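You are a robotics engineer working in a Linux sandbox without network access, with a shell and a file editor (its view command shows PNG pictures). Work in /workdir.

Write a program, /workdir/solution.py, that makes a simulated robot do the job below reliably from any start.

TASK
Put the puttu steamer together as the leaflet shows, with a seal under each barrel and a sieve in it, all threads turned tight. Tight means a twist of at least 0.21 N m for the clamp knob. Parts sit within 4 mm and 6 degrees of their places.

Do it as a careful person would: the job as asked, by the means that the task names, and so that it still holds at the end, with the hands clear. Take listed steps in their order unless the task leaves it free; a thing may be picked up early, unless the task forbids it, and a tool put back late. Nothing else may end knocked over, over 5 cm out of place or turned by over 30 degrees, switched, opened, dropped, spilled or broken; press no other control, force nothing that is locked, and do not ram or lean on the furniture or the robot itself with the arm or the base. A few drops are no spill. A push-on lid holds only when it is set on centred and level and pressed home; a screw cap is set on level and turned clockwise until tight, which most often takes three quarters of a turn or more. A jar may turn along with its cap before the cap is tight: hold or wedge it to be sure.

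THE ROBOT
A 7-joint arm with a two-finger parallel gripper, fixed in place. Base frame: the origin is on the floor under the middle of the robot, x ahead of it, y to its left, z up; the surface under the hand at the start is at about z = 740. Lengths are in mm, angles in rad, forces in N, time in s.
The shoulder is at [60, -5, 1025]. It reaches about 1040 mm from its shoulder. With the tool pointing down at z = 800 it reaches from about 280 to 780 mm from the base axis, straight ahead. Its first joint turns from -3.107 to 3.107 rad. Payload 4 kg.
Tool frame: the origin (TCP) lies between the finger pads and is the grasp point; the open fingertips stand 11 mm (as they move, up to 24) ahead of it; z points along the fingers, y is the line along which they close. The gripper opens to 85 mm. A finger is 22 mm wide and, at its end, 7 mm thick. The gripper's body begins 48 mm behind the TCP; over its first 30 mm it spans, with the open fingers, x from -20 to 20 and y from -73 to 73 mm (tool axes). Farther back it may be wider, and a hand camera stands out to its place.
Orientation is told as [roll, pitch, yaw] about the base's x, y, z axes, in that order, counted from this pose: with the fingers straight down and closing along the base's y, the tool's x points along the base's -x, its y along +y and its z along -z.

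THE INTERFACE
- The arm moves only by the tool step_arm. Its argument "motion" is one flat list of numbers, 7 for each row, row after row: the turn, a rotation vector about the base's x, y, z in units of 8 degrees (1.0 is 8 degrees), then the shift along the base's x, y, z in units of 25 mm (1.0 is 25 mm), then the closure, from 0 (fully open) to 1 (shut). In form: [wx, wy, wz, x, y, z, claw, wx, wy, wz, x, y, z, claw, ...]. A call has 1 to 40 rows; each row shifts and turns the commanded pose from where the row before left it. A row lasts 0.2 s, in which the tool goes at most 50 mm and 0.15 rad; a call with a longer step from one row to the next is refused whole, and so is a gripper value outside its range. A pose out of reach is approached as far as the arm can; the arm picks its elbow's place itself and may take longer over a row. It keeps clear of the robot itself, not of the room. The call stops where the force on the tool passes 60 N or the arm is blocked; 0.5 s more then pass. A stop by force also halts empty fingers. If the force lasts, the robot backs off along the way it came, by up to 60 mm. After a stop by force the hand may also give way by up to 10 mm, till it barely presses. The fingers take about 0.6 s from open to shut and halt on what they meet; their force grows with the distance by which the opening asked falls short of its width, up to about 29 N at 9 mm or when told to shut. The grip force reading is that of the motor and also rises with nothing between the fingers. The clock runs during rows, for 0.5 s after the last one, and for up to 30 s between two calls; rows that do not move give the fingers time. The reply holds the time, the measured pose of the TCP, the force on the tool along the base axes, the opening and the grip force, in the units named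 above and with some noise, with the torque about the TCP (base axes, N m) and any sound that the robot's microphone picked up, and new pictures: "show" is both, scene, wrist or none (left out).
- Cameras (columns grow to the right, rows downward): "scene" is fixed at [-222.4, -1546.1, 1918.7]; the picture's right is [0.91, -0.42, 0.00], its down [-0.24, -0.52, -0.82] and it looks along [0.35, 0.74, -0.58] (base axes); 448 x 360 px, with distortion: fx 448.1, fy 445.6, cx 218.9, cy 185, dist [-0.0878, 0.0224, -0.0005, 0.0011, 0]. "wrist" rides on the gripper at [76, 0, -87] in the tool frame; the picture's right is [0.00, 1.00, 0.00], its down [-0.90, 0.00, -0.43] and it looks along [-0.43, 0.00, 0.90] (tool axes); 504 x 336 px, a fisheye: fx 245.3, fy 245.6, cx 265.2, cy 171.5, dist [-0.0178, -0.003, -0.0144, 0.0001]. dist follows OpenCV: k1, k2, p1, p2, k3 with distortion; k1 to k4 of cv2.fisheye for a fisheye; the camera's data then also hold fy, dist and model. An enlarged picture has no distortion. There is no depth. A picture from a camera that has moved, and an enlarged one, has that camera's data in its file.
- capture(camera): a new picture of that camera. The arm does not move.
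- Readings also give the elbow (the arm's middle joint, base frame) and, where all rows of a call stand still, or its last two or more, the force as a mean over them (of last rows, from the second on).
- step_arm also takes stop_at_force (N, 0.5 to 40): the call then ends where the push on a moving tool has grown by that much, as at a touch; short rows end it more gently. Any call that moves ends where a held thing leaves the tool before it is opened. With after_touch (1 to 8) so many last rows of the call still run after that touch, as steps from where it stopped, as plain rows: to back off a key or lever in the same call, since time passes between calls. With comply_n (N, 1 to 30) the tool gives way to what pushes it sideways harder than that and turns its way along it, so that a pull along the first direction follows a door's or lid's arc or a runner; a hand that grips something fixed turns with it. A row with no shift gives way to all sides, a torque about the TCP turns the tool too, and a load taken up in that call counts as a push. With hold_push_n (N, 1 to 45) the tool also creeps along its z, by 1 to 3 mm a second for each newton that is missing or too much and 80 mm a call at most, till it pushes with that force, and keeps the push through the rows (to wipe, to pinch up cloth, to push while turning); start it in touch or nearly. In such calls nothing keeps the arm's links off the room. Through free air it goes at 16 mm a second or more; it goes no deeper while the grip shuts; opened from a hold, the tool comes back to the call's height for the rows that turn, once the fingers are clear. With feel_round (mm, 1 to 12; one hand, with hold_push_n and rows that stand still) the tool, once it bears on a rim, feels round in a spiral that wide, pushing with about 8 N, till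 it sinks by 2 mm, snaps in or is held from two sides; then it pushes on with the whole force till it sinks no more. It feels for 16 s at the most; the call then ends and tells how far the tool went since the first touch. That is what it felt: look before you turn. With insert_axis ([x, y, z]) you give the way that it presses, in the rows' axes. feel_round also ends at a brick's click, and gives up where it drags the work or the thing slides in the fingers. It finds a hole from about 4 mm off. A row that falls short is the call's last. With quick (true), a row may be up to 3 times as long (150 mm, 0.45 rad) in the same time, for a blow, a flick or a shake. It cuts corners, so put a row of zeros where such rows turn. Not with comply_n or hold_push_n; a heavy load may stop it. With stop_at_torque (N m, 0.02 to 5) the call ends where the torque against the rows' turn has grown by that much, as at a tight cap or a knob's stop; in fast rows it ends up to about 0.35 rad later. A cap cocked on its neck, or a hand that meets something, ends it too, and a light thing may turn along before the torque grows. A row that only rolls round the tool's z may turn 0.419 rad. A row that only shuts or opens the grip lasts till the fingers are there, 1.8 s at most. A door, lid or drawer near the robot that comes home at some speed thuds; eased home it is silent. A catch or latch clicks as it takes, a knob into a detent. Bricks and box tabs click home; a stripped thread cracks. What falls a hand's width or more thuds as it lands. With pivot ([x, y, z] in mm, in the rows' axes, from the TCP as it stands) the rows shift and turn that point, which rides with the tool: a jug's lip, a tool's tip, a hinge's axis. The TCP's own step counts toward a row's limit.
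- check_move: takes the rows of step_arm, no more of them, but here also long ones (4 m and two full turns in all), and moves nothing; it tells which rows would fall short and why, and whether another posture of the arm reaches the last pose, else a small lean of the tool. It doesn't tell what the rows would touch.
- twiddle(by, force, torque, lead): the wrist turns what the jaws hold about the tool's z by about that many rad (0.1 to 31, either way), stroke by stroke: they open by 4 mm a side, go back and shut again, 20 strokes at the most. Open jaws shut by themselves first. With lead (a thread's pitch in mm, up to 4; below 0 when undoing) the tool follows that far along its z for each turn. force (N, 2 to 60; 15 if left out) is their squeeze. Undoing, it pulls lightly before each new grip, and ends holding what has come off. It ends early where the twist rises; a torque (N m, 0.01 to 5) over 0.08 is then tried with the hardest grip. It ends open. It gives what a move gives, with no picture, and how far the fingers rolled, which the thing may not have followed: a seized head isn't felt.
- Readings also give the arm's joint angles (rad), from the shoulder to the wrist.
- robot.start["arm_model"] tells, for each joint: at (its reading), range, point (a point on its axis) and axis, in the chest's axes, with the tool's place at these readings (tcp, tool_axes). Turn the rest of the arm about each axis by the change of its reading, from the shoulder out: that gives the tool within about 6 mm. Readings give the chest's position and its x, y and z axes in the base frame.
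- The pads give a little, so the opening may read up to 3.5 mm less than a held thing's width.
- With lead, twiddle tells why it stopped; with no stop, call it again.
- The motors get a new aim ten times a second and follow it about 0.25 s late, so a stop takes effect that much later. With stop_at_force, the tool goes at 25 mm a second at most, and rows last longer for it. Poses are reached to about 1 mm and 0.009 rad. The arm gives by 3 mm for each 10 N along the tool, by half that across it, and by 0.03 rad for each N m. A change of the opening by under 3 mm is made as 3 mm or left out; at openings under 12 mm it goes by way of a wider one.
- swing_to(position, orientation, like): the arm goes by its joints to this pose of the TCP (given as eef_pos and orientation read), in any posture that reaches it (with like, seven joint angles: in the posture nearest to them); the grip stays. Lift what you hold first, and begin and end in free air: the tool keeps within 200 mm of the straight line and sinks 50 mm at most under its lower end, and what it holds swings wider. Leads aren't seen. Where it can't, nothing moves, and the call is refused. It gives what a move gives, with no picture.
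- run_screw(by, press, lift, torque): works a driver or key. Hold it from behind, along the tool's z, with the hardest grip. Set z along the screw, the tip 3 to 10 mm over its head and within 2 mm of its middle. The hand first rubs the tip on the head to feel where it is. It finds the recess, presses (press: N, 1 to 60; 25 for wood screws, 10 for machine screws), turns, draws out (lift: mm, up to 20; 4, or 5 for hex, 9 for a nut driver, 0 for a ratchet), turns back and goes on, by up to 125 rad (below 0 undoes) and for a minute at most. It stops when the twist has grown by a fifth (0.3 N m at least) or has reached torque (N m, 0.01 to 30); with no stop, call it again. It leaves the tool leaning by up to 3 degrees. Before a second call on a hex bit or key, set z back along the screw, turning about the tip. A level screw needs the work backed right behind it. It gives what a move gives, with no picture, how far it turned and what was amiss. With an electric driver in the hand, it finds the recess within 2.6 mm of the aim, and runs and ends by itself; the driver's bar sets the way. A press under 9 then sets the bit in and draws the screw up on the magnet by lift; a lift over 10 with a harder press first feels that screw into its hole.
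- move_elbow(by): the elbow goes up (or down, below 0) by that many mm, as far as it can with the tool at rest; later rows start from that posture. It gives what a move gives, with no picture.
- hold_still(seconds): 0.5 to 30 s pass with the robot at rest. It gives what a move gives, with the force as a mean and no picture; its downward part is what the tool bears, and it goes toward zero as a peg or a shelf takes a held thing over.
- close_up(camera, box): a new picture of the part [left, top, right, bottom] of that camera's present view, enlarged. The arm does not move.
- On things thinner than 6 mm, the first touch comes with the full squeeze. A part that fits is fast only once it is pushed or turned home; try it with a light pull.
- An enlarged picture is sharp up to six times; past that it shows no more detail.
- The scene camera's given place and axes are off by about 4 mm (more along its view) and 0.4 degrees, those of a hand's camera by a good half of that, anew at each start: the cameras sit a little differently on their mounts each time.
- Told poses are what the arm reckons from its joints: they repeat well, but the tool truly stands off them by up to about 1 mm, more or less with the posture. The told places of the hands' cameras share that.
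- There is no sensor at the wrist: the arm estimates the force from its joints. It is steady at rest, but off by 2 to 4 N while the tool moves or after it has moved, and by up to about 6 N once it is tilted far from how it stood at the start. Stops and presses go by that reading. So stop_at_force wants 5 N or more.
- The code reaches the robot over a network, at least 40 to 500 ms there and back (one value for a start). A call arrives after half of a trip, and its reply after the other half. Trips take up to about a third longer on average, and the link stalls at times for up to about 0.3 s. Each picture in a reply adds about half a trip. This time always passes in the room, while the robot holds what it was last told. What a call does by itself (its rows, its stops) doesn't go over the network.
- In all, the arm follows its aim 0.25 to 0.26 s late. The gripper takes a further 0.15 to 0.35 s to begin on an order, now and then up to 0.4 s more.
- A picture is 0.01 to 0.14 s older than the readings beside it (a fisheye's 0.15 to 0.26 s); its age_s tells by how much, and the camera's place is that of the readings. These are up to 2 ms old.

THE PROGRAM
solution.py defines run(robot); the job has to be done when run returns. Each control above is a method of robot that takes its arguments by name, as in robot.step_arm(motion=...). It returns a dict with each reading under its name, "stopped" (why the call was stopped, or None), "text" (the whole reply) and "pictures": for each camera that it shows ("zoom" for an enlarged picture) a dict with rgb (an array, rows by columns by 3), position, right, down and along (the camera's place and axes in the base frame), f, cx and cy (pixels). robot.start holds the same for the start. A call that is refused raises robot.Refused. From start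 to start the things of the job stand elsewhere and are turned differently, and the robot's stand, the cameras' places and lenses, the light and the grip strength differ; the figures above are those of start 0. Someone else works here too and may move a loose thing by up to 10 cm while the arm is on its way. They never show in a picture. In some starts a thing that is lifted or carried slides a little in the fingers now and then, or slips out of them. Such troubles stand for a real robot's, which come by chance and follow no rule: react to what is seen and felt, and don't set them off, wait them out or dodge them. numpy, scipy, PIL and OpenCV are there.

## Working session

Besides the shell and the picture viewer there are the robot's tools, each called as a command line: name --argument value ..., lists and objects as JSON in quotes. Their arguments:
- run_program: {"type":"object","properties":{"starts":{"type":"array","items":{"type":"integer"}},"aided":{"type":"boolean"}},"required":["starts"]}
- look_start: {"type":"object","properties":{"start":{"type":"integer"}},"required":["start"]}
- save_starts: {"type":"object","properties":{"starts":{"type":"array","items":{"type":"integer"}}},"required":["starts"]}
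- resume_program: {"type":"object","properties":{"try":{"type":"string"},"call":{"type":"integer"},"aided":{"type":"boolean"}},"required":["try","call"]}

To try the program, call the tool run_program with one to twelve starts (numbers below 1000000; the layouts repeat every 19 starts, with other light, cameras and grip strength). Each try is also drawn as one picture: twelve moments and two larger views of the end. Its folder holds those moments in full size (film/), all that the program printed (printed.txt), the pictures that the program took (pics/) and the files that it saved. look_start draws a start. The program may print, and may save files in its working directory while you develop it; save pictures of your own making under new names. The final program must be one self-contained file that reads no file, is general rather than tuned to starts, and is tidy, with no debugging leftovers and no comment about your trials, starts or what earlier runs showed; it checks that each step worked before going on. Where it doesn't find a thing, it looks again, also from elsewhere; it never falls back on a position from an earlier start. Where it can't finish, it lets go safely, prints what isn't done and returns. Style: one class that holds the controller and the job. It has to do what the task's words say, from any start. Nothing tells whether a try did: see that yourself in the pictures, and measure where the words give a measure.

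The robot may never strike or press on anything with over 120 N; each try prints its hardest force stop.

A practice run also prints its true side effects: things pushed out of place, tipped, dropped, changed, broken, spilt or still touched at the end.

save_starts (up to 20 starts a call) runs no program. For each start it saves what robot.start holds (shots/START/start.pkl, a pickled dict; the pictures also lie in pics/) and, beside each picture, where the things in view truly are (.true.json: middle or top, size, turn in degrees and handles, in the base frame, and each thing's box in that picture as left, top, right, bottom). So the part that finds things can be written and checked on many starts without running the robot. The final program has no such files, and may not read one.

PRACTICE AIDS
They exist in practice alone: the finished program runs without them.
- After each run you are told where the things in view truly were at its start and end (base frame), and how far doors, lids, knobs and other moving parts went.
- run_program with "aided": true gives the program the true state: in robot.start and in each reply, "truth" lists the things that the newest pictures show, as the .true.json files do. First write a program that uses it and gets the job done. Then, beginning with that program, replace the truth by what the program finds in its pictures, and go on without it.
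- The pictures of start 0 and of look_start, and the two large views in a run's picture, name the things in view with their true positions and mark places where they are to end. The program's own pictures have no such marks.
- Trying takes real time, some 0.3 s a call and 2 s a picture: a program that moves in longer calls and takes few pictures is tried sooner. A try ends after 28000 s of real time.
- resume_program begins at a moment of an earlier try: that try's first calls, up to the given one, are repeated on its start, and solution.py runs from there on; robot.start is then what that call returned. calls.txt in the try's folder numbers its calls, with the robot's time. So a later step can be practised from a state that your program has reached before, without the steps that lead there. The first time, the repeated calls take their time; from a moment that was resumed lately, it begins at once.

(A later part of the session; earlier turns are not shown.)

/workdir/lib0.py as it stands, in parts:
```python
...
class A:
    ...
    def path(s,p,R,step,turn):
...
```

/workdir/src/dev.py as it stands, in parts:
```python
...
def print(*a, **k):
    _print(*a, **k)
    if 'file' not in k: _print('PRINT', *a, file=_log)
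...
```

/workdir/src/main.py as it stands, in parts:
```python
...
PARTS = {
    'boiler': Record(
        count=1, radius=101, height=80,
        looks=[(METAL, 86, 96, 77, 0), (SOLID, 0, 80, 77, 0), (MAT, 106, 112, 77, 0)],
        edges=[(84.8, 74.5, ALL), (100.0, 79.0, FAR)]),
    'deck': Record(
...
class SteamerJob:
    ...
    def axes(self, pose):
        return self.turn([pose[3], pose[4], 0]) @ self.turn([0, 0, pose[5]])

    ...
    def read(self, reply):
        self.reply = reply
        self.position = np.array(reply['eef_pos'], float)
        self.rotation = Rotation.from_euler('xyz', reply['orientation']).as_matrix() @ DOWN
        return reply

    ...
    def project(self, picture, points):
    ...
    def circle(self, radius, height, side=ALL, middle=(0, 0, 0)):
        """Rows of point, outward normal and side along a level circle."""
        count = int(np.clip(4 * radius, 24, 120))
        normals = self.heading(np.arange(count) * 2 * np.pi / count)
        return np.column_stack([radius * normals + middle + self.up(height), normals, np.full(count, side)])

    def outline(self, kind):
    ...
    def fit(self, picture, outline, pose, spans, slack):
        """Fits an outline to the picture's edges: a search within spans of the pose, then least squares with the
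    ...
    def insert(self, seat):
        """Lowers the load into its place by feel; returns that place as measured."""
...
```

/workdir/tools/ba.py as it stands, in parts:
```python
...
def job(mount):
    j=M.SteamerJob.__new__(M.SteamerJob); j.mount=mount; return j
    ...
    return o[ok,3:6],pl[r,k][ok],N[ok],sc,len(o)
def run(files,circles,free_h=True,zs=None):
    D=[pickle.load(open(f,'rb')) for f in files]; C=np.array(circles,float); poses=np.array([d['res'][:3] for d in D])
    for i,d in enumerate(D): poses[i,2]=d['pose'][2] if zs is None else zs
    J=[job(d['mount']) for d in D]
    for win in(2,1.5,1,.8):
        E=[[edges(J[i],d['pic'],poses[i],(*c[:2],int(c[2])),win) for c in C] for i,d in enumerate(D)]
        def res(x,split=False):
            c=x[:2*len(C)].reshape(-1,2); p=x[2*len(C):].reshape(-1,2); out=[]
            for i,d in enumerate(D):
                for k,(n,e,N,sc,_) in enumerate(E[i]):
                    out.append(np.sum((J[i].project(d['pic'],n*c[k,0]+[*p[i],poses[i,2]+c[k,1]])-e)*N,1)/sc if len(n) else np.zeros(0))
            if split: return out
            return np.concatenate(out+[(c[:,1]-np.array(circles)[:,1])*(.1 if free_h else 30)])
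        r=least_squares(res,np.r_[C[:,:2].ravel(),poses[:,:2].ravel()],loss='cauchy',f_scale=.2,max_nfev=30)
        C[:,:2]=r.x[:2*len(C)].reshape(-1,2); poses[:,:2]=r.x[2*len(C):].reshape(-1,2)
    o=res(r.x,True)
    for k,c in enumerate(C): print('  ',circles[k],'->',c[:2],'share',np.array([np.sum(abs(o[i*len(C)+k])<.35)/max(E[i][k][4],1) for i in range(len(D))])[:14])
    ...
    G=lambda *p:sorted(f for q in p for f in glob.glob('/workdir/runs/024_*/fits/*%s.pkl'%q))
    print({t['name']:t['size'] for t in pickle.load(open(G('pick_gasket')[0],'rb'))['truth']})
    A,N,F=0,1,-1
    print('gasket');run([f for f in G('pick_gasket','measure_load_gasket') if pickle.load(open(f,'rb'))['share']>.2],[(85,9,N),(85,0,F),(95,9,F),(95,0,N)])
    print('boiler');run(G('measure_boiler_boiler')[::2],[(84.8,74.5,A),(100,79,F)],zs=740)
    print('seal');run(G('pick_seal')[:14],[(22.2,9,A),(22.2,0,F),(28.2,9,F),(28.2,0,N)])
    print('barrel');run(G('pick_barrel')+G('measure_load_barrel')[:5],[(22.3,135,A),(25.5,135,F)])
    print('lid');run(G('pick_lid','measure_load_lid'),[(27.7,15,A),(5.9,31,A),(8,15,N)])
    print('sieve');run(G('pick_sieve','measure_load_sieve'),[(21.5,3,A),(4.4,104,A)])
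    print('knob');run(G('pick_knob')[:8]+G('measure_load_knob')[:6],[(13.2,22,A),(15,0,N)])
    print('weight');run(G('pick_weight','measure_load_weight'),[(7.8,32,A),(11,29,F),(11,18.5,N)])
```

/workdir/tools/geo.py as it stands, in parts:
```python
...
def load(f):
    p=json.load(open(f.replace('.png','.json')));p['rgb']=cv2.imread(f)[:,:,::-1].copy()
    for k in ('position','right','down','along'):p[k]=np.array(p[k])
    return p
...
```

View /workdir/v/a.png

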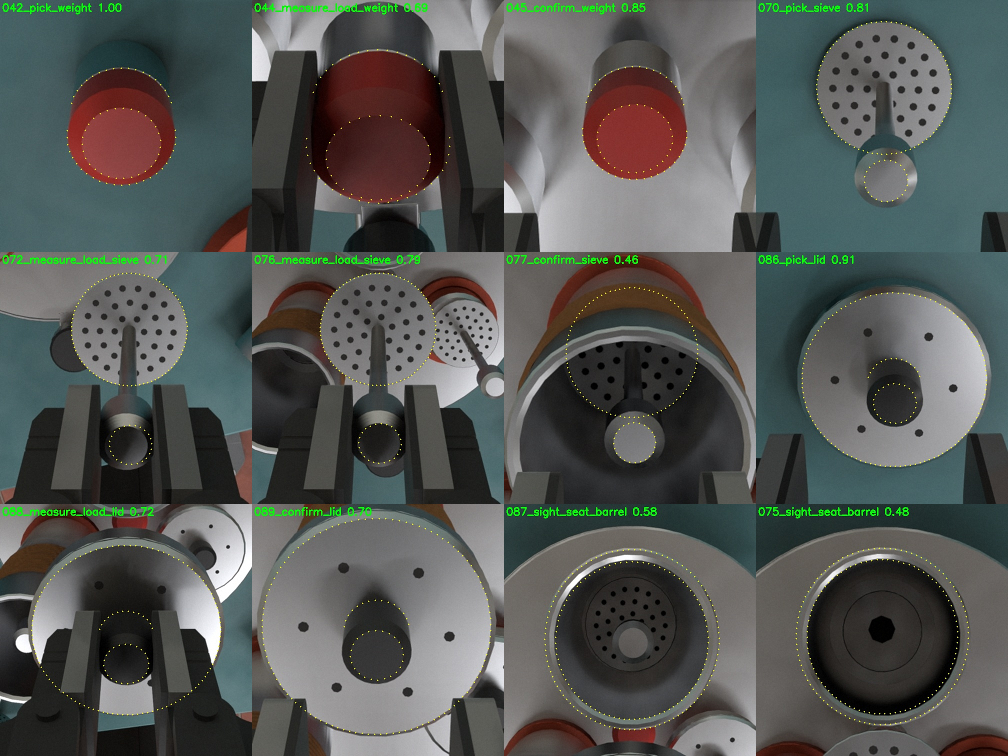

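```bash
cd /workdir; python3 - <<'EOF'
s=open('tools/ba.py').read()
s=s.replace("(.1 if free_h else 30)","np.array([30 if k in free_h else .5 for k in range(len(C))])").replace("free_h=True","free_h=(0,)")
s=s[:s.index("    print({t['name']")]+'''    A,N,F=0,1,-1
    print('gasket');run([f for f in G('pick_gasket','measure_load_gasket') if pickle.load(open(f,'rb'))['share']>.2],[(86,9,N),(86,0,F),(95,9,F),(95,0,N)],(0,2))
    print('boiler');run(G('measure_boiler_boiler')[::2][:2]+G('sight_seat_boiler'),[(84.8,74.5,A),(100,79,F),(96,79.5,A)],(0,1,2),zs=740)
    print('seal');run(G('pick_seal')[:14],[(22.2,8,A),(22.2,1,F),(28.2,9,F),(28.2,0,N)],(3,))
    print('barrel');run(G('pick_barrel')+G('measure_load_barrel')[:5],[(22.3,134,A),(25.5,135,F)],(1,))
    print('barrel');run([f for f in G('confirm_barrel','sight_seat_barrel') if pickle.load(open(f,'rb'))['share']>.35],[(22.3,134,A),(25.5,135,F)],(1,),zs=836.7)
    print('lid');run(G('pick_lid','measure_load_lid'),[(27.7,15,A),(5.9,31,A),(8,15,N),(29.5,13,F),(29.5,0,N),(8,29,F)],(1,4))
    print('knob');run(G('pick_knob')[:8]+G('measure_load_knob')[:6],[(13.2,22,A),(15,0,N),(15,20,F)],(0,1))
    print('weight');run(G('pick_weight','measure_load_weight'),[(7.8,32,A),(11,29,F),(11,18.5,N)])
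'''
open('tools/ba.py','w').write(s)
EOF
python3 tools/ba.py; python3 - <<'EOF'
import cv2
a=cv2.imread('/workdir/runs/024_start4/fits/008_measure_boiler_boiler.jpg'); import pickle
d=pickle.load(open('/workdir/runs/024_start4/fits/008_measure_boiler_boiler.pkl','rb')); e=pickle.load(open('/workdir/runs/024_start4/fits/013_measure_boiler_boiler.pkl','rb'))
print(d['pic']['rgb'].shape)
import numpy as np
cv2.imwrite('/workdir/v/a.png',np.hstack([d['pic']['rgb'],e['pic']['rgb']])[:,:,::-1])
EOF
```

```text
gasket
   (86, 9, 1) -> [86.06  9.  ] share [0.9  0.79 0.9  0.76 0.31 0.8  1.   0.75]
   (86, 0, -1) -> [85.82  0.45] share [0.53 0.57 0.49 0.47 0.52 0.5  0.58 0.46]
   (95, 9, -1) -> [95.16  9.  ] share [0.55 0.46 0.56 0.42 0.44 0.57 0.56 0.32]
   (95, 0, 1) -> [94.6  -0.72] share [0.48 0.96 0.12 0.88 0.54 0.69 0.38 0.78]
boiler
   (84.8, 74.5, 0) -> [85.4 74.5] share [0.77 0.72 0.55 0.53 0.57 0.34]
   (100, 79, -1) -> [100.47  79.  ] share [0.78 0.78 0.21 0.29 0.46 0.26]
   (96, 79.5, 0) -> [96.34 79.5 ] share [0.82 1.   0.23 0.23 0.11 0.41]
seal
   (22.2, 8, 0) -> [22.57  7.55] share [1.   0.94 0.92 0.82 0.94 0.92 0.87 0.92 0.89 0.89 0.92 0.87 0.88]
   (22.2, 1, -1) -> [22.66  0.83] share [0.78 0.77 0.77 0.75 0.91 0.89 0.8  0.77 0.81 0.75 0.77 0.74 0.81]
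   (28.2, 9, -1) -> [28.63  8.54] share [1.   0.9  0.85 0.8  0.86 0.87 0.83 0.82 0.8  0.81 0.8  0.82 0.82]
   (28.2, 0, 1) -> [28.65 -0.  ] share [0.91 0.96 0.93 0.91 0.89 0.89 0.91 0.91 0.84 0.84 0.81 0.91 0.91]
barrel
   (22.3, 134, 0) -> [ 22.81 132.59] share [0.74 0.86 0.95 0.77 1.   1.   0.8  1.   1.   0.88 0.44 0.95 0.87 0.95]
   (25.5, 135, -1) -> [ 25.45 133.61] share [0.97 1.   0.97 0.98 0.89 0.64 0.98 0.85 0.87 0.56 0.61 0.83 0.7  0.72]
barrel
   (22.3, 134, 0) -> [ 22.53 134.92] share [0.87 0.9  1.   0.99 0.9  1.   1.   0.82 1.   0.99 0.83 1.   1.   1.  ]
   (25.5, 135, -1) -> [ 25.56 135.  ] share [0.79 0.59 0.84 0.76 0.73 0.73 0.65 0.82 0.8  0.92 0.84 0.82 0.9  0.6 ]
lid
(504, 504, 3)
numpy/_core/fromnumeric.py:3860: RuntimeWarning: Mean of empty slice.
  return _methods._mean(a, axis=axis, dtype=dtype,
numpy/_core/_methods.py:144: RuntimeWarning: invalid value encountered in scalar divide
  ret = ret.dtype.type(ret / rcount)
Traceback (most recent call last):
  File "/workdir/tools/ba.py", line 44, in <module>
    print('lid');run(G('pick_lid','measure_load_lid'),[(27.7,15,A),(5.9,31,A),(8,15,N),(29.5,13,F),(29.5,0,N),(8,29,F)],(1,4))
                 ~~~^^^^^^^^^^^^^^^^^^^^^^^^^^^^^^^^^^^^^^^^^^^^^^^^^^^^^^^^^^^^^^^^^^^^^^^^^^^^^^^^^^^^^^^^^^^^^^^^^^^^^^^^^^
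  File "/workdir/tools/ba.py", line 24, in run
    E=[[edges(J[i],d['pic'],poses[i],(*c[:2],int(c[2])),win) for c in C] for i,d in enumerate(D)]
        ~~~~~^^^^^^^^^^^^^^^^^^^^^^^^^^^^^^^^^^^^^^^^^^^^^^^
  File "/workdir/tools/ba.py", line 16, in edges
    a,b=(j.sample(sm,pl+s*w*N[:,None]) for s in(1,-1)); ch=np.linalg.norm(a-b,axis=-1)*(a.any(-1)&b.any(-1)); co=ch/(np.linalg.norm(a+b,axis=-1)/2+25)
    ^^^
  File "/workdir/tools/ba.py", line 16, in <genexpr>
    a,b=(j.sample(sm,pl+s*w*N[:,None]) for s in(1,-1)); ch=np.linalg.norm(a-b,axis=-1)*(a.any(-1)&b.any(-1)); co=ch/(np.linalg.norm(a+b,axis=-1)/2+25)
         ~~~~~~~~^^^^^^^^^^^^^^^^^^^^^
  File "/workdir/src/main.py", line 344, in sample
    return cv2.remap(image, grid, None, cv2.INTER_LINEAR).reshape(pixels.shape[:-1] + image.shape[2:])
           ~~~~~~~~~^^^^^^^^^^^^^^^^^^^^^^^^^^^^^^^^^^^^^
cv2.error: OpenCV(4.12.0) /io/opencv/modules/imgproc/src/imgwarp.cpp:1703: error: (-215:Assertion failed) !_map1.empty() in function 'remap'
```

View /workdir/v/a.png

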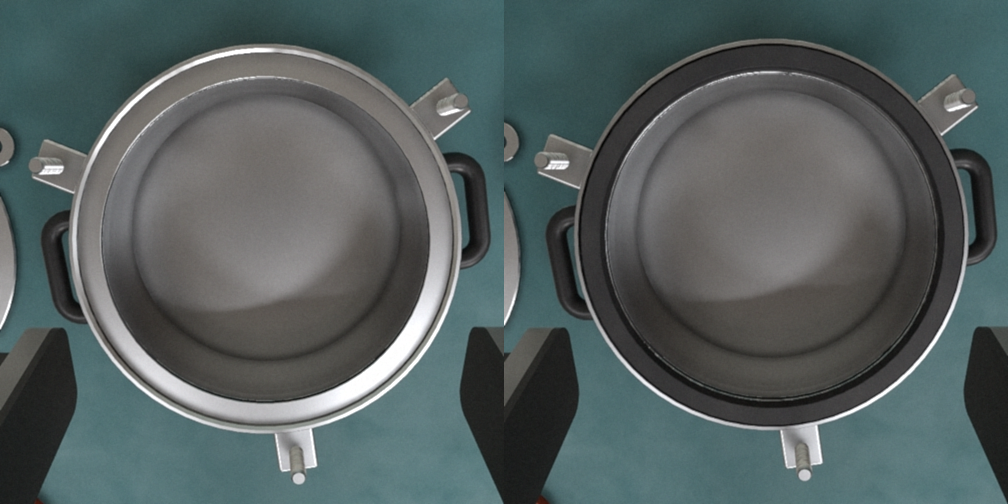

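```bash
cd /workdir; cat > /tmp/t.py <<'EOF'
import sys; sys.path.insert(0,'/workdir/tools')
from ba import *
G=lambda *p:sorted(f for q in p for f in glob.glob('/workdir/runs/024_*/fits/*%s.pkl'%q))
A,N,F=0,1,-1
print('lid');run(G('pick_lid','measure_load_lid'),[(27.7,15,A),(5.9,31,A),(8,15,N),(29.5,13,F),(29.5,0,N)],(1,4)) if 0 else None
print('knob');run(G('pick_knob')[:8]+G('measure_load_knob')[:6],[(13.2,22,A),(15,0,N),(15,20,F)],(0,1))
print('weight');run(G('pick_weight','measure_load_weight'),[(7.8,32,A),(11,29,F),(11,18.5,N)])
ims=[]
for f in [f for f in G('pick_gasket','measure_load_gasket','confirm_gasket') if '24_start4' in f or '24_start17' in f][:6]:
    d=pickle.load(open(f,'rb')); j=job(d['mount']); M.PARTS['gasket'].edges=[(86,9,A),(86,0.5,F),(95.1,9,A),(94.8,0,N)]
    pose,share=j.fit(d['pic'],j.outline('gasket'),d['res'],[3,3,0,0,0,0],[5,5,1,.02,.02,0])
    t=[x['centre'] for x in d['truth'] if 'gasket' in x['name']]; print(f[-40:],pose[:3],pose[3:]*57,share,t,d['pic']['rgb'].shape)
    im=np.clip((d['pic']['rgb'][:,:,::-1]/255.)**.55*255,0,255).astype(np.uint8).copy(); o=j.outline('gasket')[::3]
    for q in j.project(d['pic'],o[:,:3]@j.axes(pose).T+pose[:3]): cv2.circle(im,tuple(np.round(q).astype(int).tolist()),1,(0,255,255),-1)
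    c=np.zeros((504,504,3),np.uint8); c[:im.shape[0],:im.shape[1]]=im; ims.append(c)
cv2.imwrite('/workdir/v/a.png',np.vstack([np.hstack(ims[:3]),np.hstack(ims[3:6])]))
EOF
python3 /tmp/t.py 2>&1 | grep -v Warn
```

```text
lid
knob
   (13.2, 22, 0) -> [13.5  21.14] share [0.67 0.63 0.56 0.65 0.54 0.44 0.65 0.7  0.83 0.93 0.89 0.78 0.87 0.93]
   (15, 0, 1) -> [15.23 -0.  ] share [0.96 0.85 0.92 0.88 0.88 0.73 0.7  0.96 0.96 0.85 0.89 0.92 0.92 0.88]
   (15, 20, -1) -> [14.89 19.3 ] share [1.   1.   0.97 1.   1.   1.   0.97 1.   0.15 0.48 0.48 0.85 0.65 0.61]
weight
   (7.8, 32, 0) -> [ 7.94 32.  ] share [0.61 0.87 0.87 0.81 0.71 0.77 0.81 0.65]
   (11, 29, -1) -> [10.85 28.9 ] share [1.   0.75 1.   0.83 1.   0.83 1.   0.71]
   (11, 18.5, 1) -> [10.91 18.57] share [1.   0.84 1.   0.85 1.   0.75 1.   0.84]
uns/024_start17/fits/009_pick_gasket.pkl [ 534.99 -452.67  739.5 ] [-0.15 -0.04  0.  ] 0.6853932584269663 [[534.0, -453.0, 744.0]] (504, 504, 3)
start17/fits/011_measure_load_gasket.pkl [ 498.57 -169.14  889.84] [ -0.51   0.13 -15.05] 0.6005830903790087 [[497.0, -169.0, 895.0]] (336, 504, 3)
/024_start17/fits/012_confirm_gasket.pkl [ 503.22 -169.94  816.01] [ -0.87   0.62 179.12] 0.37640449438202245 [[500.0, -171.0, 820.0]] (504, 504, 3)
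runs/024_start4/fits/009_pick_gasket.pkl [ 577.83 -328.33  739.88] [-0.08 -0.    0.  ] 0.6320224719101124 [[577.0, -329.0, 744.0]] (504, 504, 3)
_start4/fits/011_measure_load_gasket.pkl [548.33 -69.3  889.47] [ 0.07 -0.19 68.7 ] 0.5377906976744186 [[549.0, -71.0, 895.0]] (336, 504, 3)
s/024_start4/fits/012_confirm_gasket.pkl [549.58 -65.67 815.93] [ -1.05  -0.21 178.67] 0.4788732394366197 [[550.0, -71.0, 820.0]] (504, 504, 3)
```

View /workdir/v/a.png

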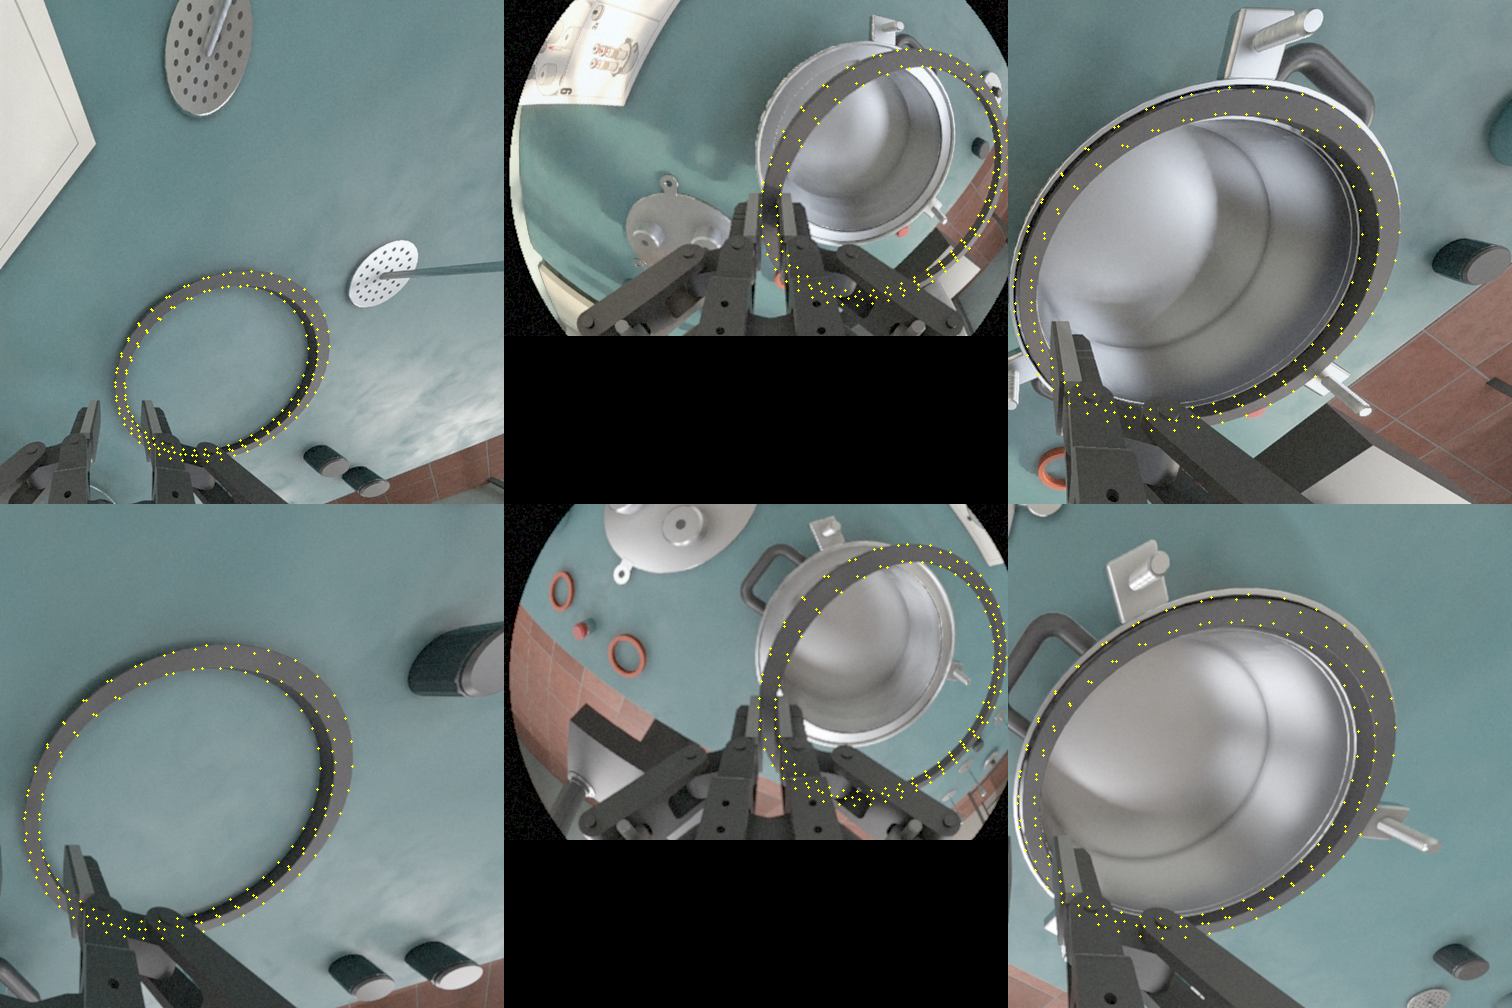

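```bash
cd /workdir; tail -42 runs/024_start2/log.txt | grep -vE "^ +(File|~|return|r =|raise|stopped)" | sed -e "s/\['mean force.*//" | cut -c1-220 | tail -24
```

```text
PLAN_GRASP #587 t1118.4 ('sieve', 444, array([3.14, 0.  ]), 0)
NEWPLACE #588 puttu barrel [ 148. -352.  769.] 91
  #588 t1121.6 rows11  p[78.6, -443.1, 914.7] F[-0.6, -1.7, -0.1] T0.0 w28.8 j7 -0.714 ['heard: thud', 'stopped in row 9: the held thing left the tool; the commanded pose is now the measured one']
PRINT stopped in row 9: the held thing left the tool; the commanded pose is now the measured one; looking again
NEWPLACE #589 puttu barrel [-292. -268.   75.] 84
  #589 t1123.2 rows4  p[78.9, -442.8, 974.8] F[-2.5, -0.2, -1.2] T0.03 w31.5 j7 -0.646 
NEWPLACE #590 puttu barrel [-396. -308.   26.] 90
  #590 t1126.1 rows10  p[246.7, -280.1, 1112.7] F[-0.7, 0.2, -1.6] T0.01 w84.9 j7 -0.616 
  #592 t1129.3 rows9  p[385.1, -60.3, 1116.0] F[-0.6, -1.2, 0.1] T0.11 w84.9 j7 -0.319 
  #594 t1132.8 rows8  p[652.9, -80.0, 1108.6] F[-0.1, 0.2, -1.3] T0.07 w84.9 j7 0.499 
  #596 t1136.8 rows11  p[582.4, -319.1, 1109.7] F[0.7, 0.0, -1.9] T-0.04 w84.9 j7 0.656 ['out of reach, approached as far as the arm can: row 7 (row 7: joint 1 at its end (1 is at the shoulder); short']
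  #598 t1138.4 rows12  p[580.5, -322.2, 1109.6] F[-1.2, -0.2, -1.3] T0.07 w84.9 j7 0.665 ['out of reach, approached as far as the arm can: row 1 (row 1: joint 1 at its end (1 is at the shoulder); short']
  #600 t1140.0 rows19  p[579.1, -323.4, 1110.6] F[0.4, -0.8, -3.7] T-0.03 w84.9 j7 0.668 ['out of reach, approached as far as the arm can: row 1 (row 1: joint 1 at its end (1 is at the shoulder); short']
  #602 t1141.7 rows20  p[580.4, -322.1, 1115.9] F[-2.1, 1.0, -2.6] T-0.01 w84.9 j7 0.66 ['out of reach, approached as far as the arm can: row 2 (row 2: joint 1 at its end (1 is at the shoulder); short']
DETECT #603 t1141.7 ([], array([ 308.75, -403.75,  740.  ,    0.  ,    0.  ,    0.88]), [('lid', -26, -561, 0.74), ('lid', 126, -814, 0.68), ('lid', -51, -766, 0.53), ('sie', 76, -441, 0.87), ('sie', 241, -754, 0.73), ('
PLAN_GRASP #603 t1141.7 ('sieve', 442, array([3.14, 0.  ]), 0)
  #604 t1145.3 rows20  p[439.6, -355.6, 1074.3] F[2.2, 0.5, -1.2] T-0.07 w32.4 j7 0.78 ['out of reach, approached as far as the arm can: row 6 (row 6: joint 1 at its end (1 is at the shoulder); short']
FIT 072_pick_sieve #605 share 0.74 at [  76.62 -443.39  740.  ] d [ 0.37 -2.14  0.  ] [0. 0. 0.] err [ 2.62 -0.39  0.  ]
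  #606 t1147.0 rows18  p[437.0, -356.6, 1072.9] F[1.3, 0.4, -1.6] T0.01 w32.4 j7 0.789 ['out of reach, approached as far as the arm can: row 1 (row 1: joint 1 at its end (1 is at the shoulder); short']
  #607 t1152.0 rows40 {'stop_at_force': 9} p[438.7, -355.1, 978.5] F[-0.5, -0.5, -0.9] T0.16 w32.4 j7 0.96 ['out of reach, approached as far as the arm can: row 21 (row 21: joint 1 at its end (1 is at the shoulder); sho'
PRINT orce=force)
Refused: row 1 steps farther than a row can; nothing moved

END [('gasket', [306.0, -402.0, 819.0], 0), ('deck', [321.0, -399.0, 839.0], 0), ('weight', [308.0, -403.0, 852.0], 0), ('seal', [254.0, -415.0, 832.0], 0), ('barrel', [324.0, -350.0, 904.0], 0), ('sieve', [-90.0, -651.0
```

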